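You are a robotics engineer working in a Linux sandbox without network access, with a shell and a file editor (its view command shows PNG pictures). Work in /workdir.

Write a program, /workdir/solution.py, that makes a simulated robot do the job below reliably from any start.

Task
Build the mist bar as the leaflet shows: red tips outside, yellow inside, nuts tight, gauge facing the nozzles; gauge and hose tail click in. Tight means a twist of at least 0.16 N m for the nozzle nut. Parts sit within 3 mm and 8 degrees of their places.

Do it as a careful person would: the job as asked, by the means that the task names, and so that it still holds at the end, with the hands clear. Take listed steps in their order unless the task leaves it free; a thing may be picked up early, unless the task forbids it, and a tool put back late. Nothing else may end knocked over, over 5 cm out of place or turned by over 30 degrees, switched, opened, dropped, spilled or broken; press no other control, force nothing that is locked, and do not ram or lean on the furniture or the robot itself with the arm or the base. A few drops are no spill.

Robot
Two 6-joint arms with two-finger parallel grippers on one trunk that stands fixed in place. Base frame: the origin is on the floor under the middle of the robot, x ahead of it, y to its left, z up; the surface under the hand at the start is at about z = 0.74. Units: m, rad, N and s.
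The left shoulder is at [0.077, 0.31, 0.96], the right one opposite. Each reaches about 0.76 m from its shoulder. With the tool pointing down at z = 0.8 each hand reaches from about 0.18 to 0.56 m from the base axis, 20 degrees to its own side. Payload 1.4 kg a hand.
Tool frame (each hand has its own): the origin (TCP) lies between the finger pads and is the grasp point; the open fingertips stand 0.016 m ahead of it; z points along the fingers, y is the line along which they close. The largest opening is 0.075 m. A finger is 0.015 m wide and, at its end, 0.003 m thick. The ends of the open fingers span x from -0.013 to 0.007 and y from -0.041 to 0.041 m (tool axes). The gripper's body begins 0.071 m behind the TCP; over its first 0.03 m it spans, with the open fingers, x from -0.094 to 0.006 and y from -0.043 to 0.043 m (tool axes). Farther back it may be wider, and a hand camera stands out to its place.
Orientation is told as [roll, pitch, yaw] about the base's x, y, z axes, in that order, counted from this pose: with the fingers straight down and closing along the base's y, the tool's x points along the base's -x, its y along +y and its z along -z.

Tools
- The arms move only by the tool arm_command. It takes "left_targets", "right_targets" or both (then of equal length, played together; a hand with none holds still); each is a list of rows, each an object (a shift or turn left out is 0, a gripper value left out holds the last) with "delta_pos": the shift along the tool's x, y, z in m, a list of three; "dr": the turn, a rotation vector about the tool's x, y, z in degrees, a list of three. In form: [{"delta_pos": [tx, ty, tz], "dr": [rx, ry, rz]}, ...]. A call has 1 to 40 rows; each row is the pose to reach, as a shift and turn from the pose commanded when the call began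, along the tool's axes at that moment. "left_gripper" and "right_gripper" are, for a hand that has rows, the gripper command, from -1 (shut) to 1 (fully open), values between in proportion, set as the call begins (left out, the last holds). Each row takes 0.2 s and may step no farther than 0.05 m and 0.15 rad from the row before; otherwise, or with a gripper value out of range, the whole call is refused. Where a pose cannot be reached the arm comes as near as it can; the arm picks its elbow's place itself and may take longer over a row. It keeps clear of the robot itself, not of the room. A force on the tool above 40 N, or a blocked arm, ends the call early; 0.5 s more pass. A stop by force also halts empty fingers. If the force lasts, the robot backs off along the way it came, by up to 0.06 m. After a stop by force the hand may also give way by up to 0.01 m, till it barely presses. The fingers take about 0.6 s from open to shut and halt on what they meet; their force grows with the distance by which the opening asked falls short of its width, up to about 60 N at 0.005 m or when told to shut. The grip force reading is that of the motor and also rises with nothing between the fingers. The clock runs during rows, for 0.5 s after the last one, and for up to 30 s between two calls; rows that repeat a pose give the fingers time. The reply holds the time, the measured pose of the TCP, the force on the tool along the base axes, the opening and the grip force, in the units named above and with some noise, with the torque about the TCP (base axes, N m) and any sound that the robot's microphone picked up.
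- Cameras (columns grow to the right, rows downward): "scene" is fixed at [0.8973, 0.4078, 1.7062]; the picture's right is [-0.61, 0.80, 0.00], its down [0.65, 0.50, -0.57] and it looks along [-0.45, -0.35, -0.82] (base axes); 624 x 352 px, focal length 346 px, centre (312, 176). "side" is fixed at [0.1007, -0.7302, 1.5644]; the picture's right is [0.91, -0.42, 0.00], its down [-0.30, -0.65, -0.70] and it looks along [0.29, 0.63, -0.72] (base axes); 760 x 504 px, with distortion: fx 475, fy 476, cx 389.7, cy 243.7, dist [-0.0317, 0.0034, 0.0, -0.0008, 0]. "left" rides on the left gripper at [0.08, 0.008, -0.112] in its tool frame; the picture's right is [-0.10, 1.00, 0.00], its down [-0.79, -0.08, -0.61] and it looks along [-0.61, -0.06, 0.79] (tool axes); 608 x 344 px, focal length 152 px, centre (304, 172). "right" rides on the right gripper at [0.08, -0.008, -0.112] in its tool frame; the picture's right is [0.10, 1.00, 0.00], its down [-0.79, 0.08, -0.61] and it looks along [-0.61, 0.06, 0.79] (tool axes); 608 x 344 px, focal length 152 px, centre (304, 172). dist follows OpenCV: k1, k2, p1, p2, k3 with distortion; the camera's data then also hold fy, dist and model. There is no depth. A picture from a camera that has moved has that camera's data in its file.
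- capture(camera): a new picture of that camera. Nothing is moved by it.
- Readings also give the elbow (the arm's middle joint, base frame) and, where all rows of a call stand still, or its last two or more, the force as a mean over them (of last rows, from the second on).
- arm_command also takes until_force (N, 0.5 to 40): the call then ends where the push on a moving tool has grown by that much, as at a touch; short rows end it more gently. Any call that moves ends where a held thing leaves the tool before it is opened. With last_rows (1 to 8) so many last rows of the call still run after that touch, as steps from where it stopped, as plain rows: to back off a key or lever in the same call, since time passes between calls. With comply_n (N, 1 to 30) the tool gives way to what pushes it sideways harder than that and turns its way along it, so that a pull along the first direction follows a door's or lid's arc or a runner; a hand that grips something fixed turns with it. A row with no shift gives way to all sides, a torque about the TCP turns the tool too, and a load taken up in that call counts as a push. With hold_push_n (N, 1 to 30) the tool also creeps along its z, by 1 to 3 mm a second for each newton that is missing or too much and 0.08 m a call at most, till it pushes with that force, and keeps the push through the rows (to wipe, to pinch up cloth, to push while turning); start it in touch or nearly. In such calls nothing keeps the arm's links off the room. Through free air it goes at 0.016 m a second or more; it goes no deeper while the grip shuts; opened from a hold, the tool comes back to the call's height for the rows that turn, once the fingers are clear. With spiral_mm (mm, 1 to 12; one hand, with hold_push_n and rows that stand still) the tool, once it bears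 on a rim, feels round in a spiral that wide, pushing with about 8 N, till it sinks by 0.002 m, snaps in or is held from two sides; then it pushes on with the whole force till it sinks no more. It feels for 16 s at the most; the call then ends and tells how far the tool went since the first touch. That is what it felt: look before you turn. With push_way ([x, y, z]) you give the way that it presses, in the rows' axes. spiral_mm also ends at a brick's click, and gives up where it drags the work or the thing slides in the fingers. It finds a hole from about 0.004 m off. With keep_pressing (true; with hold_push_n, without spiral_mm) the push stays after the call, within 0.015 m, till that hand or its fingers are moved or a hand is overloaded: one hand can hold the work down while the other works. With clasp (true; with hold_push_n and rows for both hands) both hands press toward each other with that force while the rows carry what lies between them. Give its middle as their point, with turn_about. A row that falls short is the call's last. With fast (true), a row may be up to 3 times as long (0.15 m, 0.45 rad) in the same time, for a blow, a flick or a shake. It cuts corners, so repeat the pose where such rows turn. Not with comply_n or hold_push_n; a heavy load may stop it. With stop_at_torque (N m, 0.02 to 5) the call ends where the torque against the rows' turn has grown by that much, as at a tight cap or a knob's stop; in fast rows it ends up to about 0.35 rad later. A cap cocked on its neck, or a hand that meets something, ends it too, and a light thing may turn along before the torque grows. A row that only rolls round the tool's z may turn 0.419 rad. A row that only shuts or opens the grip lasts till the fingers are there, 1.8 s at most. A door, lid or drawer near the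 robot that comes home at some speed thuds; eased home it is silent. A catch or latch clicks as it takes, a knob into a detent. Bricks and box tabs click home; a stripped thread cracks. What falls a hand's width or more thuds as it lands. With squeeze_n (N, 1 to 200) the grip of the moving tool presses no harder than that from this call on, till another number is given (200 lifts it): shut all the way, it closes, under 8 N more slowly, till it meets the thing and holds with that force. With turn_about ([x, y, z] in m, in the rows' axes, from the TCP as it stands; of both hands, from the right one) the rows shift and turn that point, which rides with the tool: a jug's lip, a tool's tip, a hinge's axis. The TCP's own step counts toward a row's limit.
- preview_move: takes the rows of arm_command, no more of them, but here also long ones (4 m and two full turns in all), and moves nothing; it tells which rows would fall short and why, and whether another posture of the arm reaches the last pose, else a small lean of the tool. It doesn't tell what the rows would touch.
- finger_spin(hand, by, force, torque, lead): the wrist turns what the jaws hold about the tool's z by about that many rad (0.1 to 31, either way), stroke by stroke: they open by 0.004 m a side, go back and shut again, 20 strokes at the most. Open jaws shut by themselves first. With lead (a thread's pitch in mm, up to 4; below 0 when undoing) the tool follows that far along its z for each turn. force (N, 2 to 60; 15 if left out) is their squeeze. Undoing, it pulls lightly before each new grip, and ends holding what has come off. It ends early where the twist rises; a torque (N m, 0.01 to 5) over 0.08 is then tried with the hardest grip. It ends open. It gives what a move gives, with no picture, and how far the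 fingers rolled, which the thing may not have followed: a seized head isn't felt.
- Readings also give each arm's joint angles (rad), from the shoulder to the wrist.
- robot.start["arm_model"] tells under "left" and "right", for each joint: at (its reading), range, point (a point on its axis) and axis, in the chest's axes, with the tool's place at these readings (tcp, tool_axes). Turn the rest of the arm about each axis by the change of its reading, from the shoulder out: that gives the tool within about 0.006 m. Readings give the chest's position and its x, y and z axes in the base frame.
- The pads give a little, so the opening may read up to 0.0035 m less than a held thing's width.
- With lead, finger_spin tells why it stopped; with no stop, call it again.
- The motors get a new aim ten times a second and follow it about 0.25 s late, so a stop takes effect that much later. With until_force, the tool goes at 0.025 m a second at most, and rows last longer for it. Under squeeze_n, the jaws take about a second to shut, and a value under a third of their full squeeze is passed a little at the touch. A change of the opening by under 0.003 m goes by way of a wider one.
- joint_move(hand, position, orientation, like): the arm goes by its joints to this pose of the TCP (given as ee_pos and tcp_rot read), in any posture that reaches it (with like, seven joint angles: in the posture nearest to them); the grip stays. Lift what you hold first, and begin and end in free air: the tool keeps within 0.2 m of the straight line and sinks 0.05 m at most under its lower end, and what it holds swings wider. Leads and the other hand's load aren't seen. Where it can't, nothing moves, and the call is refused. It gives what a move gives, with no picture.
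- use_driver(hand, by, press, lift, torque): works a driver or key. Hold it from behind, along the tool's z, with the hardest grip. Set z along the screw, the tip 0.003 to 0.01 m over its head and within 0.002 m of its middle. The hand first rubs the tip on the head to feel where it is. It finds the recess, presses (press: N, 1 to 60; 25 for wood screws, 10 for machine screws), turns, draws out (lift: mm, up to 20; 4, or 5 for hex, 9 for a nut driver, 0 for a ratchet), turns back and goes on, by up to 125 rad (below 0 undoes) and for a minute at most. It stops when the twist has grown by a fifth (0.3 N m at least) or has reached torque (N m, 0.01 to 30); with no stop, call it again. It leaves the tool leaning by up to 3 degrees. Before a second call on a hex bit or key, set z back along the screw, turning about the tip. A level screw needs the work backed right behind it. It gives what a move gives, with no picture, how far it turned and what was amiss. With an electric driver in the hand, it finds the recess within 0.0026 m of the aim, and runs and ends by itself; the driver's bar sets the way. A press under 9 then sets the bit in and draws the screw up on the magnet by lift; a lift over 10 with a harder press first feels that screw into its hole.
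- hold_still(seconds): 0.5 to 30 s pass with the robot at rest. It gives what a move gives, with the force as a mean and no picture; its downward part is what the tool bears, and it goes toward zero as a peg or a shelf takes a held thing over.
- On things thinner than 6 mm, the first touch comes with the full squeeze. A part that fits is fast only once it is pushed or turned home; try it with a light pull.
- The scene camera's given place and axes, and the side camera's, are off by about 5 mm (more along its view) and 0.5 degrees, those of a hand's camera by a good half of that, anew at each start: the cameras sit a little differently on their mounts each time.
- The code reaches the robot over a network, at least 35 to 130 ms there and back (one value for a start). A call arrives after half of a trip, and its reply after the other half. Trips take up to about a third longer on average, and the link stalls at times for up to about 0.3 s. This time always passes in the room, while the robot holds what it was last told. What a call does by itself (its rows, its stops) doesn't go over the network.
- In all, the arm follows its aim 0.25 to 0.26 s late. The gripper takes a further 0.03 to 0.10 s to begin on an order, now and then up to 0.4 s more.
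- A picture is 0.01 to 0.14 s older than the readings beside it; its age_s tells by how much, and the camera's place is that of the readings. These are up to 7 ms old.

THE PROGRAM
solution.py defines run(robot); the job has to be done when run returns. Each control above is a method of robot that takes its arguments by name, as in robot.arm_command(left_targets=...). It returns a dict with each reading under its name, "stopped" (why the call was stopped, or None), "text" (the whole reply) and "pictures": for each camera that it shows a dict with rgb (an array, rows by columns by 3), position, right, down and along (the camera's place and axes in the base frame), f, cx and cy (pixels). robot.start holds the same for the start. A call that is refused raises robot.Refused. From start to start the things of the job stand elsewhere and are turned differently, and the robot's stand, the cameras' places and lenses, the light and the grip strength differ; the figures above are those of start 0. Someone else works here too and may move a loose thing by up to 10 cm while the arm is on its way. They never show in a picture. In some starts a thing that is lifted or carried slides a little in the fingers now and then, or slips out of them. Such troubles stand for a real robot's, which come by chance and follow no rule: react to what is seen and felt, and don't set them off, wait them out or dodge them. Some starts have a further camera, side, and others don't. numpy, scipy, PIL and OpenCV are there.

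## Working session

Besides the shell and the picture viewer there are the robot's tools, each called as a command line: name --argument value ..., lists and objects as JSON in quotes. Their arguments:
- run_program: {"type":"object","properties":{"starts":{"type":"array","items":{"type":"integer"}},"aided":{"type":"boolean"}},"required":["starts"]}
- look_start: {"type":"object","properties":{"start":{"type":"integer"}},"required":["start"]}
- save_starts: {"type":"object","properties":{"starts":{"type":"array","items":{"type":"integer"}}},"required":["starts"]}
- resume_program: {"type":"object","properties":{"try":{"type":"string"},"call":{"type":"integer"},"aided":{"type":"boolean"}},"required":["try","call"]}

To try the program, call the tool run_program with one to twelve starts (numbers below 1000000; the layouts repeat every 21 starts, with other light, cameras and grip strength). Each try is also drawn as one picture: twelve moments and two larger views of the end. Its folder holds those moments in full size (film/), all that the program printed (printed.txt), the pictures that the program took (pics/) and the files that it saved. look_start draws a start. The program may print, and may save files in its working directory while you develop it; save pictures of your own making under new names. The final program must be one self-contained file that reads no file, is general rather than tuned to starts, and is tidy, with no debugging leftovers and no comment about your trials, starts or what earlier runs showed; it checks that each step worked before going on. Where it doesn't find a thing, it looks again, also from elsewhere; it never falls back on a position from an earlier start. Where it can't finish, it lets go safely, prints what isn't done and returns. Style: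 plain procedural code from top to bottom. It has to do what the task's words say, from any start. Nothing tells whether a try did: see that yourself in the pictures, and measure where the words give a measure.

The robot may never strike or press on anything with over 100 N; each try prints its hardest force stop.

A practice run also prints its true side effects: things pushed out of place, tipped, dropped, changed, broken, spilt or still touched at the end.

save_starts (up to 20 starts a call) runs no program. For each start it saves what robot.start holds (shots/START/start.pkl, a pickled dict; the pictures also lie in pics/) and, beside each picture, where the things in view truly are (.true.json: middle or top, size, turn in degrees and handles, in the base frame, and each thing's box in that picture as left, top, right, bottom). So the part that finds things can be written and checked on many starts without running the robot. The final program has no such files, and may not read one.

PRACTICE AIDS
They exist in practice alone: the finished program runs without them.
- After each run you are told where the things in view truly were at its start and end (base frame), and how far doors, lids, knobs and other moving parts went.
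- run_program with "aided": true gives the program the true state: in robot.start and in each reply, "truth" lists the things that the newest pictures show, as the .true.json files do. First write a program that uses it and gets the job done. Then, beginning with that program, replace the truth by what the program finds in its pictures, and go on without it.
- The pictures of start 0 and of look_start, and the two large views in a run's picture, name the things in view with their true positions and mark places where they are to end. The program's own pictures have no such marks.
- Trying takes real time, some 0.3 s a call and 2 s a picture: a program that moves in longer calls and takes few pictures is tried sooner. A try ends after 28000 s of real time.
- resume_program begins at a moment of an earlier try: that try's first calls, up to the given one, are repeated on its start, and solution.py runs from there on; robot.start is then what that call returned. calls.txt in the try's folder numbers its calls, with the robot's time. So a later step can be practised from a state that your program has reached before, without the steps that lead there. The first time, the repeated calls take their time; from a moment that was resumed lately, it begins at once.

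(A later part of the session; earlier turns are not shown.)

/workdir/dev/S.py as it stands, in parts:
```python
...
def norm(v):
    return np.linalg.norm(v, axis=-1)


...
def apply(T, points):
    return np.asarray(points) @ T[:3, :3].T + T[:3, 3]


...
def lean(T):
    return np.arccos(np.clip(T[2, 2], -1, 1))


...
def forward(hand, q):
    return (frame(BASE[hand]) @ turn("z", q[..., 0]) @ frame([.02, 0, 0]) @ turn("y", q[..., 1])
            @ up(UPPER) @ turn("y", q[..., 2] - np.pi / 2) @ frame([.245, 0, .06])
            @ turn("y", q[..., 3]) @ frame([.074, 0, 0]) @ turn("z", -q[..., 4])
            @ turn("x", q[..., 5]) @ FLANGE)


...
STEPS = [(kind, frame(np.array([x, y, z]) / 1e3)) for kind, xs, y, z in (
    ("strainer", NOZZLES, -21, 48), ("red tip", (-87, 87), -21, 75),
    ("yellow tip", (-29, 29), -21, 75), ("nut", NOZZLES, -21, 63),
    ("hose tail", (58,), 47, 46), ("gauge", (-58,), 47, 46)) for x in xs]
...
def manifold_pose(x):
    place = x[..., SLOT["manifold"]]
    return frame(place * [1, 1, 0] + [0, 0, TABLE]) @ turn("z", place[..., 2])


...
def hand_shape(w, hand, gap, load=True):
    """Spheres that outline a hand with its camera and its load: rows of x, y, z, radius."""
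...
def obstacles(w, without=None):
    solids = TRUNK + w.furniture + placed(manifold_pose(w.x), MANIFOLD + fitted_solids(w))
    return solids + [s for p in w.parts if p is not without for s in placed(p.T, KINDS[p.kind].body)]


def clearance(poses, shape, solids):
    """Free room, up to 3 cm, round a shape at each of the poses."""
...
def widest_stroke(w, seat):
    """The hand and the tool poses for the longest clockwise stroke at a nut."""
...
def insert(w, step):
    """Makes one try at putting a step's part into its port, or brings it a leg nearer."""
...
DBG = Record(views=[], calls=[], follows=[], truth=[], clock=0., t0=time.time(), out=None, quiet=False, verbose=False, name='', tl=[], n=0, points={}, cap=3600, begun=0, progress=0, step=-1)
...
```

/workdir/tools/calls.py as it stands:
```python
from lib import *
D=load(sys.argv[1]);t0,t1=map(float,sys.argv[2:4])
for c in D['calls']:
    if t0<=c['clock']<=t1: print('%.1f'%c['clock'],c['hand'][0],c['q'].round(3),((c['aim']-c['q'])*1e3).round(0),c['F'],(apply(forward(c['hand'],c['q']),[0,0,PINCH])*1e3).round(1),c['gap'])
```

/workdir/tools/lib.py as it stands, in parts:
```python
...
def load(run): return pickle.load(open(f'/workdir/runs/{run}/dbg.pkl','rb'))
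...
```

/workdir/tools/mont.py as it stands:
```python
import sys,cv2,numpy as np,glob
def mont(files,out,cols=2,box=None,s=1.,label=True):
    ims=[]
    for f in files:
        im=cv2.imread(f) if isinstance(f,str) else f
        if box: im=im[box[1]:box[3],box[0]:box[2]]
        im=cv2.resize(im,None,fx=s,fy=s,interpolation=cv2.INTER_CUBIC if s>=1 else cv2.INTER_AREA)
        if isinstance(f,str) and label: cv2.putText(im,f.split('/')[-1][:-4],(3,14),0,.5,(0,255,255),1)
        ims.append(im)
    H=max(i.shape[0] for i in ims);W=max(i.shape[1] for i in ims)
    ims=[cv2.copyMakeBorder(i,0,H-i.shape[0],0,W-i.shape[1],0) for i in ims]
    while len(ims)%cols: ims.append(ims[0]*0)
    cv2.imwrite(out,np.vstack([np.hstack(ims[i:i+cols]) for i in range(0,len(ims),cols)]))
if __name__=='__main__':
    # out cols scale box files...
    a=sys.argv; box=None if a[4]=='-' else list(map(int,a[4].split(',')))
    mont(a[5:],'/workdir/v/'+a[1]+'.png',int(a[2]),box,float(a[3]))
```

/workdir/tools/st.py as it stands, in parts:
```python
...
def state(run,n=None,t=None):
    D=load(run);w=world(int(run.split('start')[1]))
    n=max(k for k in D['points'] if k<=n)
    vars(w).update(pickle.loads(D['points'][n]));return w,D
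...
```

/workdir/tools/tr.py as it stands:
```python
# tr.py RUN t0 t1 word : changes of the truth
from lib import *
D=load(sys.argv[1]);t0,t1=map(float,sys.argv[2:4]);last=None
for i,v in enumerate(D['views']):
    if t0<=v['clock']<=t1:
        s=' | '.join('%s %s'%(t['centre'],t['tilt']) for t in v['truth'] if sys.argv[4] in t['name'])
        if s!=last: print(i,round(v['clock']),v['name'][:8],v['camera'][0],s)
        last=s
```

```bash
cd /workdir; cat tools/fv.py; python tools/tr.py 030_start44 1800 1845 gauge; python tools/calls.py 030_start44 1824 1842; tools/g 030_start44 1824 1842 "."; R=150 python tools/fv.py 030/44:t1835 030/44:t1838
```

```text
# fv.py RUN:index ... : crops round the pinch point, by view index or t<clock>
from lib import *
R=int(os.environ.get('R',42));size=int(os.environ.get('SIZE',300));ims=[];cache={}
for a in sys.argv[1:]:
    run,i=a.split(':');run=run.replace('/','_start');D=cache.setdefault(run,cache.get(run) or load(run));V=D['views']
    i=int(np.argmin([abs(v['clock']-float(i[1:])) for v in V])) if i[0]=='t' else int(i)
    d=V[i];v=thaw(d);T=tool_pose(v.x,v.camera,v.q);u=pixels(v,apply(inv(v.pose)@T,[0,0,PINCH])).astype(int)
    box=(max(0,u[0]-R),max(0,u[1]-R),min(608,u[0]+R),min(344,u[1]+R))
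    ims.append(draw(v,MANIFOLD[:1],size,dots=False,text='%s %d %d'%(run[-3:],i,d['clock']),box=box))
if os.path.exists('v/a.png'): os.remove('v/a.png')
mont(ims,'v/a.png',int(os.environ.get('COLS',4)))
228 1804 look_fro r [0.565, 0.401, 0.787] 0
232 1838 approach l [0.685, 0.321, 0.751] 90
1824.1 l [ 0.067  0.511  1.808  0.015 -0.409 -0.426] [ -1.   8.  16. -13.  -5.  -2.] [0.5, 0.6, 1.7] [573.2 388.3 869.6] 0.044
1833.7 l [ 0.037  1.219  0.456  1.384 -0.232  1.356] [ -1. -31.  62.  36. -10.  -0.] [-0.4, 0.1, -1.5] [584.7 402.1 848.5] 0.05
1834.9 l [ 0.034  1.22   0.487  1.402 -0.231  1.355] [ -1. -35.  42.   9. -15.  -2.] [5.8, 0.9, -0.6] [573.8 399.8 839.7] 0.05
1838.0 l [ 0.033  1.258  0.552  1.343 -0.239  1.364] [ -1. -36.  44. -27.  -7.   1.] [3.5, 0.7, -0.6] [568.6 400.6 805.3] 0.05
1839.2 l [ 0.033  1.258  0.553  1.343 -0.239  1.364] [ -1. -36.  44. -27.  -7.   1.] [3.2, 0.3, -0.1] [568.6 400.6 805.4] 0.05
1840.6 l [ 0.033  1.259  0.433  1.365 -0.237  1.364] [ -1. -17.   7.  85.  -9.   1.] [-5.5, 0.6, -1.7] [589.7 401.  834.9] 0.05
1824 locate gauge 1.44 0.74 0.70 0 err [-1.6 0.8 2.2] tilt 0 yaw 103.0
1824 dial 229 -0.76 [0.012 0.032 0.054]
1824 dial 230 -0.78 [0.012 0.032 0.057]
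1824 route gauge left tilt -15 cost 1.6 3.8 slant 0.0 side 2 
1835 refine gauge 0.61 0.00 [1.6 0.1 -1.2]
1835 refine gauge 0.70 0.00 [1.4 -0.9 0.2]
1835 take 0 [-4.6 0.1 -33.7] err [1.6 -0. 1.2] tilt 0 yaw 103.0
1838 refine gauge 0.10 0.00 [-0.1 1.8 -0.1]
1838 take 1 [0.4 -0.3 0.1] err [-118.4 80. 37.2] tilt 90 yaw -22.0
1841 NOT TAKEN gauge [0.5751 0.3998 0.7667] False
1841 STEP 13 gauge call 1003
1841 route gauge left tilt 20 cost 0.0 8.4 slant 0.0 side 3 VIA [0.432 0.446 0.74] 0
```

View /workdir/v/a.png

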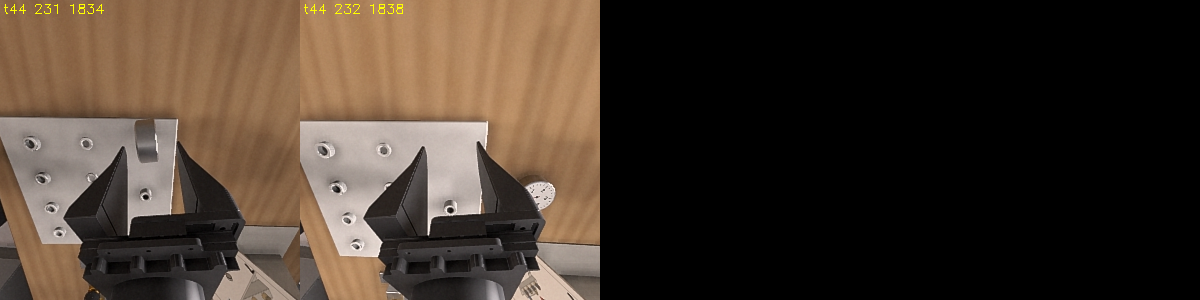

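```bash
cd /workdir; python tools/tr.py 030_start44 0 1845 gauge; ls runs/030_start44; grep -n "gauge" runs/030_start44/out.txt | head -20 | cut -c1-150; sed -n '995,1004p' runs/030_start44/calls.txt | cut -c1-260
```

```text
0 14 survey l [0.565, 0.401, 0.787] 0
232 1838 approach l [0.685, 0.321, 0.751] 90
calls.txt
dbg.pkl
film
film.png
out.txt
pics
printed.txt
solution.py
views
838:1804 STEP 13 gauge call 991
839:1804    route gauge left tilt 35 cost 2.3 3.7 slant 0.0 side 0 
842:1824    locate gauge 1.44 0.74 0.70 0 err [-1.6  0.8  2.2] tilt 0 yaw 103.0
845:1824    route gauge left tilt -15 cost 1.6 3.8 slant 0.0 side 2 
847:1835    refine gauge 0.61 0.00 [ 1.6  0.1 -1.2]
848:1835    refine gauge 0.70 0.00 [ 1.4 -0.9  0.2]
851:1838    refine gauge 0.10 0.00 [-0.1  1.8 -0.1]
853:1841    NOT TAKEN gauge [0.5751 0.3998 0.7667] False
854:1841 STEP 13 gauge call 1003
855:1841    route gauge left tilt 20 cost 0.0 8.4 slant 0.0 side 3 VIA [0.432 0.446 0.74 ] 0
858:1862    locate gauge 0.16 0.16 0.00 1 err [-117.    81.5   37.3] tilt 90 yaw -22.0
860:1867    locate gauge 0.18 0.18 0.00 1 err [-115.3   80.1   35. ] tilt 90 yaw -22.0
861:1867    GONE gauge [0.5751 0.3998 0.7667] False
902:1942 STEP 13 gauge call 1045
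905:1967    locate gauge 1.43 0.70 0.78 90 err [0.6 0.6 3.3] tilt 90 yaw -22.0
908:1967    NOT TAKEN gauge [0.6847 0.2997 0.7543] True
909:1967 STEP 13 gauge call 1049
912:1977    locate gauge 1.49 0.73 0.80 88 err [4.2 1.2 1.9] tilt 90 yaw -22.0
915:1977    NOT TAKEN gauge [0.6884 0.3003 0.7523] True
916:1977 STEP 13 gauge call 1053
995 1824.1 s arm_command
996 1824.1 s capture
997 1833.7 s arm_command
998 1834.9 s arm_command
999 1834.9 s capture
1000 1838.0 s arm_command
1001 1838.0 s capture
1002 1839.2 s arm_command
1003 1840.6 s arm_command
1004 1856.6 s arm_command
```

```bash
cd /workdir; cat tools/jumps.py; python tools/jumps.py $(cd runs; ls -d 030_* 028_*) 2>&1 | cut -c1-170 | head -60
```

```text
from lib import *
for run in sys.argv[1:]:
    D=load(run);known={};
    first=[]
    for v in D['views']:
        for t in v['truth']:
            k=t['name'];c=np.array(t['centre'])
            if c[2]>.795 and 'manif' not in k: continue
            L=known.setdefault(k,[])
            if all(norm(c-p)>.004 for p in L):
                L.append(c)
                if v['clock']>80 and not v.get('held'): print(run,round(v['clock']),v['name'],k,c,t['tilt'])
028_start125 361 look_from_best nozzle strainer [0.395 0.196 0.748] 83
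028_start125 941 look_from_best pressure gauge [0.541 0.655 0.78 ] 0
028_start26 1696 look_from_best hose tail [0.423 0.114 0.752] 90
028_start30 1772 look_from_best pressure gauge [ 0.433 -0.011  0.787] 0
028_start39 265 look_from_best nozzle strainer [0.406 0.111 0.748] 83
028_start42 597 look_from_best nozzle strainer [ 0.431 -0.215  0.763] 0
028_start45 314 look_from_best nozzle strainer [0.359 0.209 0.748] 83
028_start58 752 look_from_best pressure gauge [0.659 0.36  0.78 ] 0
028_start58 1192 look_from_best yellow spray tip [ 0.378 -0.136  0.748] 103
030_start44 605 look_from_best nozzle strainer [0.42  0.059 0.755] 0
030_start44 1838 approach pressure gauge [0.685 0.321 0.751] 90
030_start46 1150 tighten mist bar manifold [ 0.586 -0.016  0.775] 0
030_start46 1865 look_from_best pressure gauge [0.49  0.033 0.78 ] 0
030_start53 1311 look_from_best hose tail [ 0.641 -0.066  0.76 ] 90
030_start53 1880 look_from_best hose tail [ 0.419 -0.035  0.76 ] 90
030_start56 639 look_from_best yellow spray tip [ 0.413 -0.156  0.749] 0
030_start56 1635 tighten red spray tip [0.564 0.082 0.758] 103
030_start60 338 look_from_best nozzle strainer [0.306 0.247 0.748] 83
030_start60 525 look_from_best nozzle strainer [0.344 0.6   0.748] 83
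030_start60 784 look_from_best red spray tip [0.337 0.61  0.748] 103
030_start79 602 look_from_best red spray tip [0.48  0.193 0.757] 0
030_start79 895 look_from_best pressure gauge [0.661 0.361 0.78 ] 0
030_start79 1406 look_from_best nozzle nut [ 0.45  -0.399  0.759] 0
030_start79 1981 tighten mist bar manifold [ 0.525 -0.096  0.775] 0
030_start79 2056 tighten mist bar manifold [ 0.532 -0.082  0.775] 0
030_start92 337 look_from_best pressure gauge [ 0.276 -0.045  0.787] 0
030_start92 1214 look_from_best nozzle nut [ 0.39  -0.134  0.759] 0
```

```bash
cd /workdir; ls -d runs/*_start2 runs/*_start23 runs/*_start44; for r in $(cd runs; ls -d *_start2 *_start23); do echo == $r; grep -A25 "STEP 13" runs/$r/out.txt 2>/dev/null | grep -E "route|take|gap|TAKEN" | cut -c1-130; done; python - <<'E'
import sys; sys.path.insert(0,'tools')
from lib import *
D=load('030_start44')
for f in D['follows']:
    if 1830<f['clock']<1841:
        print(f['clock'],f['lead'].round(3),f['way'],f['q'].round(3)); print(f['path'][-9:].round(3))
E
```

```text
runs/011_start2
runs/018_start2
runs/024_start23
runs/030_start44
== 011_start2
== 018_start2
== 024_start23
1464    route gauge left tilt -15 cost 1.8 4.0 slant 0.0 
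1478    route gauge left tilt 20 cost 0.0 8.3 slant 0.0 VIA [0.428 0.458 0.74 ] 0
1492    take 0 [  0.9   0.3 -37.4] err [-1.3  1.4  2. ] tilt 0 yaw 103.0
1495    take 1 [ 0.6  0.2 -2.9] err [-0.8  1.1  1.2] tilt 0 yaw 103.0
1496    take 2 [ 0.5  0.1 -0. ] err [-0.3  1.   1.1] tilt 0 yaw 103.0
1502    gap 0.0495 7.1 [ 1.8 -1.6 56.6] 
1517    route gauge left tilt 40 cost 0.1 1.1 slant 0.0 
1526    route gauge left tilt 40 cost 0.1 1.1 slant 0.0 
1530    take 0 [ -1.1   1.9 -37.7] err [-1.7  0.5  0.4] tilt 0 yaw 60.0
1534    take 1 [-1.3  1.8 -1.7] err [-3.2  2.7  0. ] tilt 0 yaw 60.0
1536    take 2 [-0.1  0.7 -0.1] err [-3.1  3.2 -0.1] tilt 0 yaw 60.0
1540    gap 0.022 5.5 [-0.3  0.5 56.7] 
1834.9 [-0.001 -0.018  0.015 -0.012 -0.007 -0.002] [0 0 1 0 0 0] [ 0.034  1.22   0.487  1.402 -0.231  1.355]
[[ 0.048  0.953  0.81   1.377 -0.223  1.37 ]
 [ 0.048  0.991  0.759  1.39  -0.223  1.37 ]
 [ 0.048  1.084  0.635  1.42  -0.223  1.37 ]
 [ 0.048  1.177  0.512  1.45  -0.223  1.37 ]
 [ 0.048  1.216  0.46   1.463 -0.223  1.37 ]
 [ 0.048  1.216  0.46   1.463 -0.223  1.37 ]
 [ 0.044  1.211  0.478  1.45  -0.228  1.365]
 [ 0.039  1.208  0.494  1.438 -0.232  1.361]
 [ 0.034  1.203  0.513  1.423 -0.238  1.355]]
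1838.0 [-0.001 -0.021  0.018 -0.009 -0.01   0.004] [0 0 1 0 0 1] [ 0.033  1.258  0.552  1.343 -0.239  1.364]
[[ 0.033  1.254  0.44   1.451 -0.236  1.361]
 [ 0.033  1.26   0.443  1.443 -0.236  1.361]
 [ 0.033  1.254  0.47   1.422 -0.236  1.361]
 [ 0.033  1.249  0.494  1.403 -0.236  1.361]
 [ 0.033  1.246  0.514  1.386 -0.236  1.361]
 [ 0.033  1.244  0.533  1.369 -0.236  1.361]
 [ 0.033  1.243  0.55   1.353 -0.236  1.361]
 [ 0.033  1.242  0.565  1.339 -0.236  1.361]
 [ 0.033  1.242  0.579  1.324 -0.236  1.361]]
1840.6 [-0.001 -0.023 -0.     0.003 -0.007  0.001] [-1  0  0  1 -1 -1] [ 0.033  1.259  0.433  1.365 -0.237  1.364]
[[ 0.033  1.259  0.526  1.369 -0.239  1.364]
 [ 0.033  1.262  0.494  1.397 -0.239  1.364]
 [ 0.033  1.27   0.454  1.429 -0.239  1.364]
 [ 0.033  1.265  0.44   1.448 -0.239  1.364]]
```

```bash
cd /workdir; python tools/tr.py 030_start56 0 2400 "red"; tools/g 030_start56 1500 1900 "." "nudge|refine|dial|twist" | head -90
```

```text
0 14 survey l [0.552, 0.235, 0.757] 0 | [0.703, 0.158, 0.757] 0
85 550 regard l [0.552, 0.235, 0.757] 0 | [0.701, 0.158, 0.774] 1
86 555 regard l [0.552, 0.235, 0.757] 0 | [0.663, -0.083, 0.834] 0
87 563 regard l [0.552, 0.235, 0.757] 0 | [0.663, -0.085, 0.824] 0
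97 608 regard l [0.55, 0.236, 0.777] 1 | [0.663, -0.085, 0.824] 0
98 614 regard l [0.63, 0.086, 0.837] 0 | [0.663, -0.085, 0.824] 0
99 623 regard l [0.629, 0.086, 0.824] 0 | [0.663, -0.085, 0.824] 0
154 965 regard r [0.629, 0.086, 0.824] 0 | [0.662, -0.084, 0.824] 0
160 1138 seen_sea r [0.629, 0.085, 0.824] 0 | [0.661, -0.085, 0.824] 0
170 1206 regard r [0.628, 0.085, 0.824] 0 | [0.661, -0.085, 0.824] 0
176 1376 seen_sea r [0.628, 0.085, 0.824] 0 | [0.661, -0.086, 0.824] 0
187 1440 regard r [0.628, 0.085, 0.824] 0 | [0.661, -0.085, 0.824] 0
191 1522 tighten l [0.628, 0.086, 0.824] 0 | [0.661, -0.085, 0.824] 0
192 1573 tighten l [0.627, 0.086, 0.824] 0 | [0.661, -0.085, 0.824] 0
193 1635 tighten l [0.564, 0.082, 0.758] 103 | [0.661, -0.085, 0.824] 0
205 1706 seen_sea l [0.564, 0.082, 0.758] 103 | [0.661, -0.084, 0.824] 0
226 1802 survey s [0.661, -0.084, 0.824] 0
227 1838 look_fro l [0.564, 0.082, 0.758] 103 | [0.661, -0.084, 0.824] 0
233 1888 approach l [0.564, 0.081, 0.757] 103 | [0.661, -0.084, 0.824] 0
234 1890 approach l [0.564, 0.081, 0.758] 103 | [0.661, -0.084, 0.824] 0
249 2064 approach l [0.565, 0.082, 0.758] 103 | [0.661, -0.084, 0.824] 0
261 2131 survey r [0.661, -0.084, 0.824] 0
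265 2147 survey r [0.565, 0.082, 0.758] 103 | [0.661, -0.084, 0.824] 0
266 2152 survey r [0.661, -0.084, 0.824] 0
271 2203 look_fro l [0.565, 0.082, 0.758] 103 | [0.661, -0.084, 0.824] 0
283 2290 approach l [0.565, 0.082, 0.758] 103 | [0.661, -0.085, 0.824] 0
1509 turned 363 False
1514 stroke left 27 55
1530 turned 452 False
1540 turned 542 False
1550 turned 633 False
1560 turned 723 False
1565 stroke left 27 55
1581 turned 814 False
1586 ! left None {'heard': 'thud'} [-1.2, 0.4, 0.1]
1591 turned 904 False
1604 turned 995 False
1620 turned 1085 False
1626 stroke left 27 55
1640 turned 1093 True
1650 seated? 0.53 0.85 [1.1 0.7 1.2 2.9 -11. -0.1] TRUE [0.7 0.2 -0.] tilt 0 yaw -58.0
1650 STEP 11 nut call 804
1650 route nut left tilt 35 cost 0.2 0.6 slant 0.0 side 31 
1663 locate nut 1.28 0.54 0.74 1 err [-1.3 -0.5 0.5] tilt 0 yaw -63.0
1663 route nut left tilt 35 cost 0.2 0.7 slant 0.0 side 31 
1669 take 0 [0.9 -1.2 -25.2] err [-0.9 -0.4 0.2] tilt 0 yaw -63.0
1672 take 1 [0.6 0.9 -1.1] err [0.3 0.2 0.2] tilt 0 yaw -63.0
1674 take 2 [0.2 0.1 -0.2] err [0.5 0.2 0.1] tilt 0 yaw -63.0
1678 gap 0.0288 0.028 [0.1 -0.7 14.7]
1681 held 0.45 0.45 0.74 [-0.8 0.1 0.1 3.4] [-0.7 0.1 0.5 12.2] 0.0279 err [0.2 0.1 1.8] tilt 1 yaw -63.0
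1681 bring cost 0.4
1687 held 0.70 0.61 0.81 [-0.2 -0.2 -0. 0.8] [0.3 -0.1 0.1 49.1] 0.0273 err [2.3 -1.8 -0.2] tilt 1 yaw -30.0
1687 dip aim [-0. -0. 22.] foot [-1.8 0. 32.3] TRUE [2.3 3.6 33.] tilt 1 yaw -30.0
1693 held 0.65 0.65 0.82 [-0.1 -0.2 -0. 2.8] [-0.1 -0.1 -0. 9.8] 0.0273 err [2.8 -1.2 -0.4] tilt 1 yaw -30.0
1693 dip aim [-0. -0. 22.] foot [0.8 -0.5 26.1] TRUE [1. 1.9 27.] tilt 1 yaw -30.0
1700 push 2 [-1.1 0.4 -4.8] 
1701 push 3.5 [0.2 0.4 -3.8] 
1701 held 0.64 0.40 0.82 [-0.2 -0.2 -0.1 0.7] [1.1 -0.1 1.9 96.3] 0.0273 err [1.5 -1. -1.] tilt 0 yaw -29.0
1701 foot 0 [-0.3 0.4 6.5] in 0.98 TRUE [2. 1.7 7.] tilt 0 yaw -29.0
1712 seated? 0.60 0.82 [0.4 -0. 0.4 -2.3 -15.9 -0.] TRUE [-0.2 1.1 -0.] tilt 0 yaw -29.0
1712 TIP MISSING 0.0
1712 NOT SEATED
1721 locate nut 1.38 0.59 0.79 1 err [1.3 1.1 0.8] tilt 0 yaw -29.0
1721 STEP 5 red tip call 845
1759 fingers left 0.96 [-0.1 0.]
1797 fingers right 0.93 [-0.1 0.2]
1802 furniture 1 2 13
1802 parts 4 h1.4@0.691,-0.252/0 g1.4@0.425,0.449/0 n1.1@0.660,0.572/25 r1.3@0.563,0.081/47
1802 STEP 5 red tip call 881
1802 route red tip left tilt 5 cost 3.8 8.5 slant 0.0 side 11 VIA [0.424 0.11 0.74] 0
1844 locate red tip 1.50 0.63 0.91 104 err [0. 0.6 -0.3] tilt 103 yaw -86.0
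1844 route red tip left tilt 148 cost 15.5 28.4 slant 0.22 side 25 VIA [0.42 -0.054 0.75] 103
1866 take 0 [3.4 -2.4 -24.2] err [-0.4 -0.6 -0.3] tilt 103 yaw -86.0
1869 take 1 [1.6 -5.1 3.] err [-0.5 -1.1 -0.3] tilt 103 yaw -86.0
1877 take 2 [0.9 -5.7 2.1] err [-0.6 -1.5 0.1] tilt 103 yaw -86.0
1886 take 3 [-0.8 -7.2 2.1] err [-0.6 -1.6 -0.] tilt 103 yaw -86.0
1888 take 4 [-3. -6.8 4.1] err [-0.6 -0.9 1.3] tilt 103 yaw -93.0
1890 take 5 [-1.5 -6.6 4.2] err [-0.5 -1.3 0.5] tilt 103 yaw -92.0
1892 NOT TAKEN red tip [0.5648 0.0778 0.7585] False
1892 STEP 5 red tip call 913
1892 route red tip right tilt -120 cost 22.3 33.9 slant 0.35 side 11 VIA [0.428 -0.142 0.75] 103
```

```bash
cd /workdir; cat tools/st.py; grep -E "STEP (8|9|10|11) " runs/030_start56/out.txt; cat > /tmp/t.py <<'E'
import sys; sys.path.insert(0,'/workdir/tools')
from st import *
import re
for run in sys.argv[1:]:
  for l in open('/workdir/runs/%s/out.txt'%run):
    m=re.search(r'STEP (8|9|10|11) nut call (\d+)',l)
    if not m: continue
    w,D=state(run,int(m[2])); seat=STEPS[int(m[1])][1]; DBG.quiet=True
    hand,arc=widest_stroke(w,seat)
    point=apply(manifold_pose(w.x) @ seat, [0, 0, .016])
    solids = [s for s in obstacles(w) if norm((s.T[:3, 3] - point)[:2]) > .002]
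    shape=hand_shape(w,hand,.044)
    print(run,m[1],hand,len(arc),round(180-np.degrees(lean(arc[0]))),(clearance(arc,shape,solids)*1e3).round().astype(int).tolist())
E
python /tmp/t.py 030_start56 030_start79 030_start46
```

```text
# st.py RUN N : parts at a checkpoint against the truth
from lib import *
def state(run,n=None,t=None):
    D=load(run);w=world(int(run.split('start')[1]))
    n=max(k for k in D['points'] if k<=n)
    vars(w).update(pickle.loads(D['points'][n]));return w,D
if __name__=='__main__':
    w,D=state(sys.argv[1],int(sys.argv[2]))
    print(w.x[48:])
    for p in w.parts: print(p.kind,mark(p).round(3),round(np.degrees(lean(p.T))),round(p.merit,2))
 898 STEP 8 nut call 429
1144 STEP 9 nut call 549
1381 STEP 10 nut call 671
1650 STEP 11 nut call 804
030_start56 8 right 29 55 [24, 24, 24, 24, 24, 24, 24, 23, 23, 22, 22, 22, 22, 22, 21, 20, 20, 20, 18, 16, 15, 14, 12, 10, 8, 7, 5, 3, 3]
030_start56 9 right 27 55 [7, 6, 4, 3, 3, 3, 3, 3, 3, 3, 4, 5, 7, 9, 10, 12, 13, 14, 14, 15, 15, 14, 13, 11, 9, 7, 6]
030_start56 10 left 27 55 [10, 12, 13, 14, 14, 15, 15, 14, 13, 11, 9, 7, 6, 3, 3, 3, 3, 3, 4, 7, 7, 7, 8, 9, 11, 13, 14]
030_start56 11 left 33 55 [3, 5, 7, 9, 10, 12, 13, 14, 14, 15, 15, 16, 16, 16, 16, 17, 17, 18, 19, 20, 21, 22, 24, 24, 24, 24, 24, 24, 24, 24, 24, 25, 25]
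030_start79 8 right 41 20 [25, 24, 24, 24, 24, 24, 24, 24, 22, 20, 19, 18, 17, 16, 16, 16, 16, 17, 18, 18, 19, 19, 20, 19, 19, 19, 18, 17, 16, 15, 15, 15, 15, 15, 16, 18, 19, 21, 23, 24, 24]
030_start79 9 right 41 20 [25, 25, 25, 24, 24, 24, 24, 24, 24, 24, 22, 20, 18, 16, 15, 13, 12, 11, 11, 10, 10, 10, 10, 11, 12, 13, 14, 14, 14, 14, 13, 12, 12, 11, 11, 11, 12, 12, 13, 14, 16]
030_start79 9 right 41 20 [25, 25, 25, 24, 24, 24, 24, 24, 24, 24, 22, 20, 18, 16, 15, 13, 12, 11, 11, 10, 10, 10, 10, 11, 12, 13, 14, 14, 14, 14, 13, 12, 12, 11, 11, 11, 12, 12, 13, 14, 16]
030_start79 10 right 41 20 [25, 25, 25, 25, 25, 24, 24, 24, 24, 24, 24, 23, 21, 19, 18, 16, 14, 13, 12, 11, 10, 10, 10, 10, 11, 11, 12, 13, 14, 14, 14, 14, 13, 12, 12, 11, 11, 11, 12, 13, 14]
030_start79 11 right 39 35 [24, 24, 24, 24, 24, 24, 24, 22, 21, 20, 19, 18, 17, 15, 14, 13, 12, 10, 9, 8, 8, 8, 8, 8, 9, 10, 11, 13, 14, 14, 14, 14, 15, 15, 14, 14, 15, 15, 16]
030_start79 11 right 37 45 [15, 10, 6, 3, 4, 8, 13, 17, 16, 15, 14, 13, 12, 10, 9, 8, 8, 7, 7, 7, 7, 7, 7, 8, 9, 10, 11, 13, 14, 14, 14, 15, 15, 15, 15, 15, 16]
030_start46 8 left 39 45 [10, 9, 8, 7, 7, 7, 8, 10, 12, 14, 15, 16, 18, 20, 20, 20, 21, 21, 21, 21, 21, 21, 22, 22, 23, 24, 24, 24, 24, 24, 24, 24, 24, 24, 24, 24, 24, 24, 24]
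030_start46 9 left 37 50 [6, 6, 7, 8, 10, 12, 13, 14, 15, 15, 14, 14, 13, 11, 10, 9, 8, 6, 5, 5, 5, 5, 5, 5, 5, 6, 7, 9, 10, 10, 11, 12, 14, 15, 17, 18, 19]
030_start46 10 right 41 50 [14, 16, 19, 21, 23, 22, 20, 17, 15, 14, 12, 11, 10, 10, 9, 7, 6, 6, 6, 6, 6, 7, 8, 9, 11, 13, 14, 15, 15, 14, 14, 13, 12, 10, 9, 8, 6, 6, 5, 5, 5]
030_start46 11 right 41 25 [24, 24, 24, 24, 24, 24, 24, 24, 24, 24, 24, 22, 21, 19, 18, 16, 15, 14, 13, 13, 12, 12, 12, 13, 13, 14, 14, 14, 14, 13, 12, 11, 10, 10, 9, 9, 9, 10, 11, 12, 13]
```

```bash
cd /workdir; python tools/tr.py 030_start79 0 2600 manif | tail -22; tools/g 030_start79 1860 2120 "." "nudge|refine|dial|twist|held|take" | head -60;  python tools/tr.py 030_start46 0 2600 manif | tail; tools/g 030_start46 1040 1180 "." "nudge|refine|dial|held|take" | head -40
```

```text
0 13 survey l [0.519, -0.106, 0.775] 0
259 1981 tighten r [0.525, -0.096, 0.775] 0
262 2056 tighten r [0.532, -0.082, 0.775] 0
1873 gap 0.0274 0.028 [0.7 1.4 14.5]
1876 bring cost 0.4
1882 dip aim [-0. -0. 22.] foot [0.5 -0.6 33.7] TRUE [-0.5 -1.2 33.] tilt 3 yaw 163.0
1890 dip aim [-0. -0. 22.] foot [1.7 0.1 26.1] TRUE [0.5 -2.2 25.] tilt 4 yaw 163.0
1898 push 2 [-2.4 -0.9 -8.6] 
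1900 push 3.5 [0.5 0.3 -2.1] 
1900 foot 0 [-0.6 -0.9 6.] in 0.99 TRUE [0.5 -0.2 5.] tilt 0 yaw 163.0
1910 seated? 0.65 0.80 [0.1 0.4 0.4 21. -6.9 -0.1] TRUE [0.5 -0.2 -0.] tilt 0 yaw 163.0
1910 stroke right 40 35
1928 turned 136 False
1940 turned 272 False
1952 turned 408 False
1965 turned 543 False
1970 stroke right 40 45
1992 stroke right 38 40
2012 turned 672 False
2024 turned 800 False
2036 turned 928 False
2046 turned 974 False
2050 stroke right 37 45
2066 stroke right 37 45
2086 stroke right 37 45
2107 stroke right 37 45
0 15 survey l [0.593, -0.021, 0.775] 0
131 818 regard r [0.592, -0.021, 0.775] 0
135 909 tighten l [0.591, -0.021, 0.775] 0
136 977 tighten l [0.592, -0.021, 0.775] 0
151 1150 tighten l [0.586, -0.016, 0.775] 0
155 1253 seen_sea l [0.585, -0.015, 0.775] 0
165 1326 regard r [0.585, -0.016, 0.775] 0
180 1551 regard r [0.584, -0.016, 0.775] 0
184 1630 tighten r [0.584, -0.017, 0.775] 0
1045 dip aim [-0.1 -0.1 22.] foot [0.5 -1. 37.5] TRUE [1.7 -0.3 37.] tilt 0 yaw 25.0
1049 dip aim [-0.1 -0.1 22.] foot [-0.8 -1. 23.4] TRUE [1.7 -1.3 23.] tilt 0 yaw 25.0
1056 push 2 [-0.4 -1.2 -2.1] 
1057 push 3.5 [-0.3 -0.1 -1.] 
1057 foot 0 [-0.5 -0.4 5.4] in 1.00 TRUE [-0.4 -0.5 5.] tilt 0 yaw 19.0
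1069 seated? 0.54 0.81 [-0.1 -0.1 0.3 -2.4 3.1 -0.] TRUE [-0.4 -0.4 -0.] tilt 0 yaw 19.0
1069 stroke left 37 50
1098 twist 0 0.11 0.0278 [-9.2, 1.1, -2.7] 
1098 turned 126 False
1109 twist 0 0.06 0.0274 [-7.3, 1.9, 0.9] 
1109 turned 252 False
1122 twist 0 0.05 0.0278 [-4.2, 0.3, 0.1] 
1122 turned 377 False
1133 twist 0 0.08 0.0274 [-8.1, 0.7, -0.5] 
1133 turned 502 False
1139 stroke left 37 50
1160 stroke left 37 50
1180 twist 0 0.04 0.0281 [-9.6, 3.3, 0.6] 
1180 turned 628 False
```

```bash
cd /workdir; python tools/calls.py 030_start79 1910 1995 | cut -c1-170; W=170 CAL=zzz tools/g 030_start79 1910 2260 "cal|stroke|turned|!|seated|TIGHT" | head -50
```

```text
1910.0 r [0.637 0.888 1.009 0.689 0.528 0.671] [ -4.  16.  -5.   2. -12.  -9.] [0.5, 1.1, 1.2] [560.6 -11.7 882.1] 0.0441
1918.9 r [ 0.454  1.178  0.456  1.234 -0.527 -1.323] [ -4.  -7.  -2.  -1. -13.  -6.] [1.9, 1.9, 0.6] [548.5  -3.3 862.9] 0.0441
1921.8 r [ 0.454  1.245  0.469  1.153 -0.535 -1.318] [  5.  19. -29.  14.  -7.  -1.] [-5.8, -2.0, -0.3] [555.9   1.7 827.1] 0.0441
1923.0 r [ 0.454  1.236  0.483  1.154 -0.538 -1.317] [  1.  10. -27.   7.   2.  -5.] [5.3, 2.0, 2.8] [553.7   1.1 827.9] 0.0277
1927.6 r [0.672 1.199 0.506 1.12  0.617 1.167] [  6.  48. -37.  31.  27.   0.] [-0.7, -3.0, -0.7] [553.9   4.1 847.4] 0.0274
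1928.8 r [0.672 1.215 0.458 1.154 0.618 1.167] [  1. -15.  34. -26.  -2.  -4.] [-3.4, -1.8, -0.6] [553.9   3.9 851.2] 0.0445
1934.1 r [ 0.452  1.22   0.515  1.11  -0.536 -1.327] [ -2.  46. -75.  72.  -4.  -4.] [-2.9, -1.2, -0.4] [560.1   2.5 829.2] 0.0445
1935.3 r [ 0.452  1.233  0.554  1.096 -0.53  -1.328] [  1. -10. -54.  23.  -6.  -2.] [-8.4, -2.6, 0.4] [554.1  -1.6 810.7] 0.027
1939.9 r [0.672 1.233 0.497 1.101 0.6   1.174] [  6.  15. -26.  49.  45.  -6.] [-4.0, -4.2, -0.7] [554.3   8.3 830.8] 0.027
1941.1 r [0.672 1.242 0.49  1.108 0.601 1.172] [ 1. -6. -8.  1. -2. -1.] [3.4, 2.0, -0.5] [553.3   7.  827.7] 0.0441
1946.5 r [ 0.45   1.222  0.473  1.098 -0.534 -1.332] [ -1.  47. -33.  83.  -5.   2.] [-5.6, -1.9, 0.3] [571.4   6.5 842.5] 0.0441
1947.6 r [ 0.45   1.255  0.493  1.101 -0.525 -1.332] [  2. -29. -36.   7.  -9.  -2.] [-7.4, -2.3, -2.3] [563.7   1.1 816.7] 0.0277
1952.3 r [0.674 1.236 0.492 1.094 0.605 1.162] [  4.  14. -21.  56.  40.   6.] [-2.9, -3.5, -2.1] [555.8   9.4 831.5] 0.027
1953.6 r [0.674 1.244 0.496 1.098 0.608 1.161] [  2.  -4. -20.   6.  -4.  -1.] [-4.9, -3.2, -1.5] [553.8   7.  825.9] 0.0441
1959.0 r [ 0.453  1.223  0.496  1.095 -0.527 -1.322] [ -2.  48. -56.  87. -11.  -5.] [-5.5, -2.4, -0.4] [566.9   4.8 834.2] 0.0441
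1960.1 r [ 0.453  1.243  0.523  1.09  -0.522 -1.324] [  2. -15. -42.  16.  -5.   0.] [-6.5, -3.2, -1.1] [560.8   0.9 814.7] 0.0281
1964.7 r [0.677 1.229 0.504 1.078 0.607 1.15 ] [  1.  23. -29.  72.  38.  18.] [-1.6, -1.5, 0.3] [556.4  11.4 832.9] 0.0277
1965.9 r [0.677 1.234 0.509 1.082 0.608 1.148] [  2.   0. -21.   7.  -2.   0.] [-2.2, -1.9, -0.2] [554.3   9.4 828.4] 0.0437
1967.1 r [0.677 1.232 0.508 1.086 0.608 1.15 ] [ 0.  1.  2. -4. -0. -2.] [1.8, 2.5, 0.5] [554.1   9.2 829.4] 0.0437
1968.2 r [0.677 1.231 0.51  1.087 0.607 1.15 ] [  2.   6. -18.  11.   1.  -1.] [-0.5, -0.6, -0.1] [553.6   9.2 829.2] 0.0437
1970.0 r [0.676 1.196 0.431 1.199 0.608 1.149] [ -2. -25.   9.  -4.  -0.  -5.] [0.4, 0.2, -0.7] [548.9   4.3 866.7] 0.0437
1979.2 r [ 0.414  1.184  0.515  1.16  -0.69  -1.315] [ -2.  23. -20.  13. -10.  -6.] [1.5, 0.9, 1.5] [550.4   3.  856.4] 0.0437
1981.2 r [ 0.401  1.171  0.544  1.142 -0.701 -1.336] [ -2. -14.   0.  -8. -13.  -6.] [-0.3, -0.6, -0.7] [553.7  -1.6 856.4] 0.0437
1990.1 r [ 0.569  0.315  2.149 -0.213  0.815  0.517] [  6.  10.  14. -22.   6.   2.] [-0.4, -0.4, 2.0] [ 494.3 -157.8  894.8] 0.0437
1991.9 r [ 0.556  0.336  2.166 -0.256  0.804  0.506] [ -3.   7.   8.  -8. -15.  -9.] [-0.6, 1.2, 1.2] [ 496.  -162.3  885.4] 0.0437
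1910 cal right 0.46 545 [-0.6 0.9 0.7 -5.1 0. -3.3] chi 5
1910 seated? 0.65 0.80 [0.1 0.4 0.4 21. -6.9 -0.1] TRUE [0.5 -0.2 -0.] tilt 0 yaw 163.0
1910 stroke right 40 35
1919 cal right 0.55 428 [4. -8.8 2.5 3.4 -7.6 1.9] MOVED chi 122
1928 turned 136 False
1940 turned 272 False
1952 turned 408 False
1965 turned 543 False
1970 stroke right 40 45
1981 cal right none
1992 cal right 0.40 736 [5.4 2.4 -0.4 4.1 0.6 -66.5] MOVED chi 137
1992 stroke right 38 40
2003 cal right 0.52 413 [6.4 -7.1 1.7 5.5 -10.5 2.6] MOVED chi 72
2012 turned 672 False
2024 turned 800 False
2036 turned 928 False
2046 turned 974 False
2050 stroke right 37 45
2056 cal right none
2066 cal right none
2066 stroke right 37 45
2076 cal right none
2086 cal right none
2086 stroke right 37 45
2097 cal right none
2107 cal right none
2107 stroke right 37 45
2118 cal right none
2128 cal right none
2128 stroke right 37 45
2139 cal right none
2149 cal right none
2149 stroke right 37 45
2159 cal right none
2170 cal right none
2170 stroke right 37 45
2180 cal right none
2190 cal right none
2190 STEP 11 nut call 1119
2190 stroke right 37 45
2201 cal right none
2211 cal right none
2211 stroke right 37 45
2221 cal right none
2231 cal right none
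2231 stroke right 37 45
2242 cal right none
2252 cal right none
2252 stroke right 37 45
```

```bash
cd /workdir; cat tools/lib.py; cat > /tmp/t.py <<'E'
import sys,glob; sys.path.insert(0,'/workdir/tools')
from lib import *
rows=[]
for r in sorted(glob.glob('/workdir/runs/0[23][0489]_start*/dbg.pkl')):
    D=load(r.split('/')[-2])
    for f in D['follows']:
        if len(f['path'])==0: continue
        g=f['path'][-1]
        e=(forward(f['hand'],f['q'])-forward(f['hand'],g))[:3,3]
        rows.append((g[2],norm(e),abs(f['q'][2]-g[2]),f['learn'],f['q'][2]-g[2]))
R=np.array(rows,float)
for a,b in zip([.43,.46,.5,.55,.6,.65,.7,.8,.9,1.1,1.5],[.46,.5,.55,.6,.65,.7,.8,.9,1.1,1.5,3]):
    s=R[(R[:,0]>a)&(R[:,0]<=b)]
    print(a,b,len(s),(np.percentile(s[:,1],[50,90,98])*1e3).round(1),(np.percentile(s[:,2],[50,90,98])*1e3).round(1))
E
python /tmp/t.py; W=170 CAL=zzz tools/g 030_start79 2252 2420 "cal|turned|!|seated|TIGHT|STEP" | head -50
```

```text
import os; os.environ["OPENBLAS_NUM_THREADS"]="1"
import sys,json,glob,pickle,time; sys.path.insert(0,'/workdir/dev'); sys.path.insert(0,'/workdir/tools')
import S
from S import *
from mont import mont
np.set_printoptions(precision=4,suppress=True,linewidth=190)
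NAMES={'nozzle strainer':'strainer','red spray tip':'red tip','yellow spray tip':'yellow tip','nozzle nut':'nut','hose tail':'hose tail','pressure gauge':'gauge'}
HALF={'strainer':.0155,'red tip':.009,'yellow tip':.009,'nut':.011,'hose tail':.028,'gauge':.0395}
def truth(s):
    T={}
    for f in glob.glob(f'/workdir/shots/{s}/pics/*.true.json'):
        for t in json.load(open(f))['things']: T[(t['name'],tuple(t['centre']))]=t
    return list(T.values())
def start(s): return pickle.load(open(f'/workdir/shots/{s}/start.pkl','rb'))
def draw(view,solids,size=300,pad=10,dots=True,text='',box=None):
    uv=outline(within(view,getattr(view,"bare",view.free)),solids,[])[1];H,W=view.rgb.shape[:2]
    al=pixels(view,apply(inv(view.pose),corners(solids)))
    x0,y0,x1,y1=box or (*np.clip(al.min(0)-pad,0,[W-9,H-9]).astype(int),*np.clip(al.max(0)+pad,9,[W,H]).astype(int))
    s=min(size/(x1-x0),size/(y1-y0))
    im=cv2.resize(view.rgb[y0:y1,x0:x1,::-1],None,fx=s,fy=s,interpolation=cv2.INTER_CUBIC)
    for u in uv if dots else (): cv2.circle(im,tuple((((u-[x0,y0]+.5)*s-.5)*8).round().astype(int).tolist()),8,(255,0,255),-1,cv2.LINE_AA,3)
    cv2.putText(im,text,(3,13),0,.45,(0,255,255),1)
    return im
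def thaw(d):
    d=d if len(d["x"])==51 else dict(d,x=np.zeros(51))
    rgb=cv2.imread(d['file']) if 'file' in d else cv2.imdecode(d['png'],1);sm=cv2.GaussianBlur(rgb.astype(np.float32),(0,0),.6)
    un=lambda b:np.unpackbits(b)[:rgb.size//3].reshape(rgb.shape[:2])*np.uint8(64)
    v=Record(**{**d,'free':un(d['free']),'bare':un(d['bare'])},rgb=rgb,tones=np.int16(sm@OPPONENT.T*64),maps={c:np.uint8(m*64) for c,m in colour_maps(sm).items()});v.pose=camera_pose(v.x,v);return v
def load(run): return pickle.load(open(f'/workdir/runs/{run}/dbg.pkl','rb'))
def world(s=0):
    return begin(Record(start=start(s%21)))
def surveyed(run,n=18):
    D=load(run);w=world();V=[thaw(d) for d in D['views'][:n]];q=DBG.quiet;DBG.quiet=True
    for v in V: calibrate(w,v,True)
    for v in V: v.pose=camera_pose(w.x,v)
    DBG.quiet=q;T={(t['name'],tuple(t['centre'])):t for v in V for t in v.truth}.values()
    m=[t for t in T if 'manif' in t['name']][0]
    A=manifold_pose(w.x)@inv(frame([*m['centre'][:2],TABLE])@turn('z',np.radians(m['yaw'])))
    return w,V,[dict(t,c=apply(A,t['centre']),T=A@frame(t['centre'])@turn('z',np.radians(t['yaw']))) for t in T]
cv2.setNumThreads(1)
0.43 0.46 47 [ 4.4 18.9 25.2] [ 22.1  59.3 112.7]
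0.46 0.5 38 [ 3.1  8.8 14.9] [10.5 33.5 47.1]
0.5 0.55 67 [ 3.4 11.3 15.6] [13.1 24.  33.6]
0.55 0.6 190 [ 2.6  7.7 14.5] [10.8 24.7 39.2]
0.6 0.65 317 [ 2.7  7.2 12.9] [10.5 25.2 34.1]
0.65 0.7 380 [ 2.7  7.7 12.9] [ 9.7 25.8 39. ]
0.7 0.8 749 [ 2.4  6.2 10.1] [ 8.  20.7 29.1]
0.8 0.9 652 [2.5 6.7 9.8] [ 7.1 15.5 25.9]
0.9 1.1 1745 [2.2 5.6 9.4] [ 5.4 13.6 19.7]
1.1 1.5 3314 [1.7 4.4 8. ] [ 4.  10.4 14.8]
1.5 3 3989 [1.4 3.4 6.8] [ 2.9  7.5 11.7]
2252 cal right none
2263 cal right none
2273 cal right none
2284 cal right 0.32 399 [2.1 0.1 0.2 -2.5 -3.2 -47.6] chi 34
2294 cal right none
2304 cal right none
2314 cal right none
2325 cal right 0.32 383 [3.5 -0.7 1.1 -4.2 -8.5 -20.3] chi 19
2330 turned 983 True
2334 cal right 0.56 320 [8.1 2.8 0.2 1.1 -5. -14.5] chi 68
2340 cal right none
2340 seated? 0.52 0.80 [4.1 0.3 0.4 22.9 42.9 -0.1] TRUE [-0.7 -0.6 1.] tilt 0 yaw -120.0
2346 cal right 0.40 652 [3.9 4. 1.4 -3. -1. -18.6] chi 45
2346 seated? 0.50 0.80 [0.4 0.7 1.6 12.1 23.9 -0.1] TRUE [-0.5 0.1 1.] tilt 0 yaw -120.0
2346 STEP 12 hose tail call 1169
2355 cal right none
2362 cal right 0.49 567 [0.7 0.1 -0.1 2.8 -3.2 -1.9] chi 2
2367 cal right 0.54 553 [0.4 0.5 -0.8 4. -1. -0.3] chi 1
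2371 cal right 0.53 538 [1.4 1.7 -1.2 4.7 -0.6 2.5] chi 2
2379 cal right 0.53 530 [0.9 1.1 -1.1 3.4 0.5 2.3] chi 1
2385 cal right 0.54 611 [0.4 0.8 -0.2 4.2 -1.9 0.7] chi 2
2392 cal right 0.61 486 [1.3 0.2 -0.4 -2.4 -2.4 -3.5] chi 4
2402 ! right None {'heard': 'snap'} [4.2, 4.2, 4.9]
2402 cal right 0.53 576 [1. 0.7 -0.2 0.6 -1.4 -2.1] chi 2
2407 cal right 0.56 541 [2. 0.5 0.1 -1.8 -2.7 0.5] chi 4
2413 cal right 0.57 305 [1. 0. -0.5 -1.2 -1.7 0.9] chi 2
2413 seated? 0.70 0.88 [0.4 -0.8 1.2 -19.3 -8.6 0.2] TRUE [-0.7 0. -0.] tilt 0 yaw -168.0
2413 STEP 13 gauge call 1209
```

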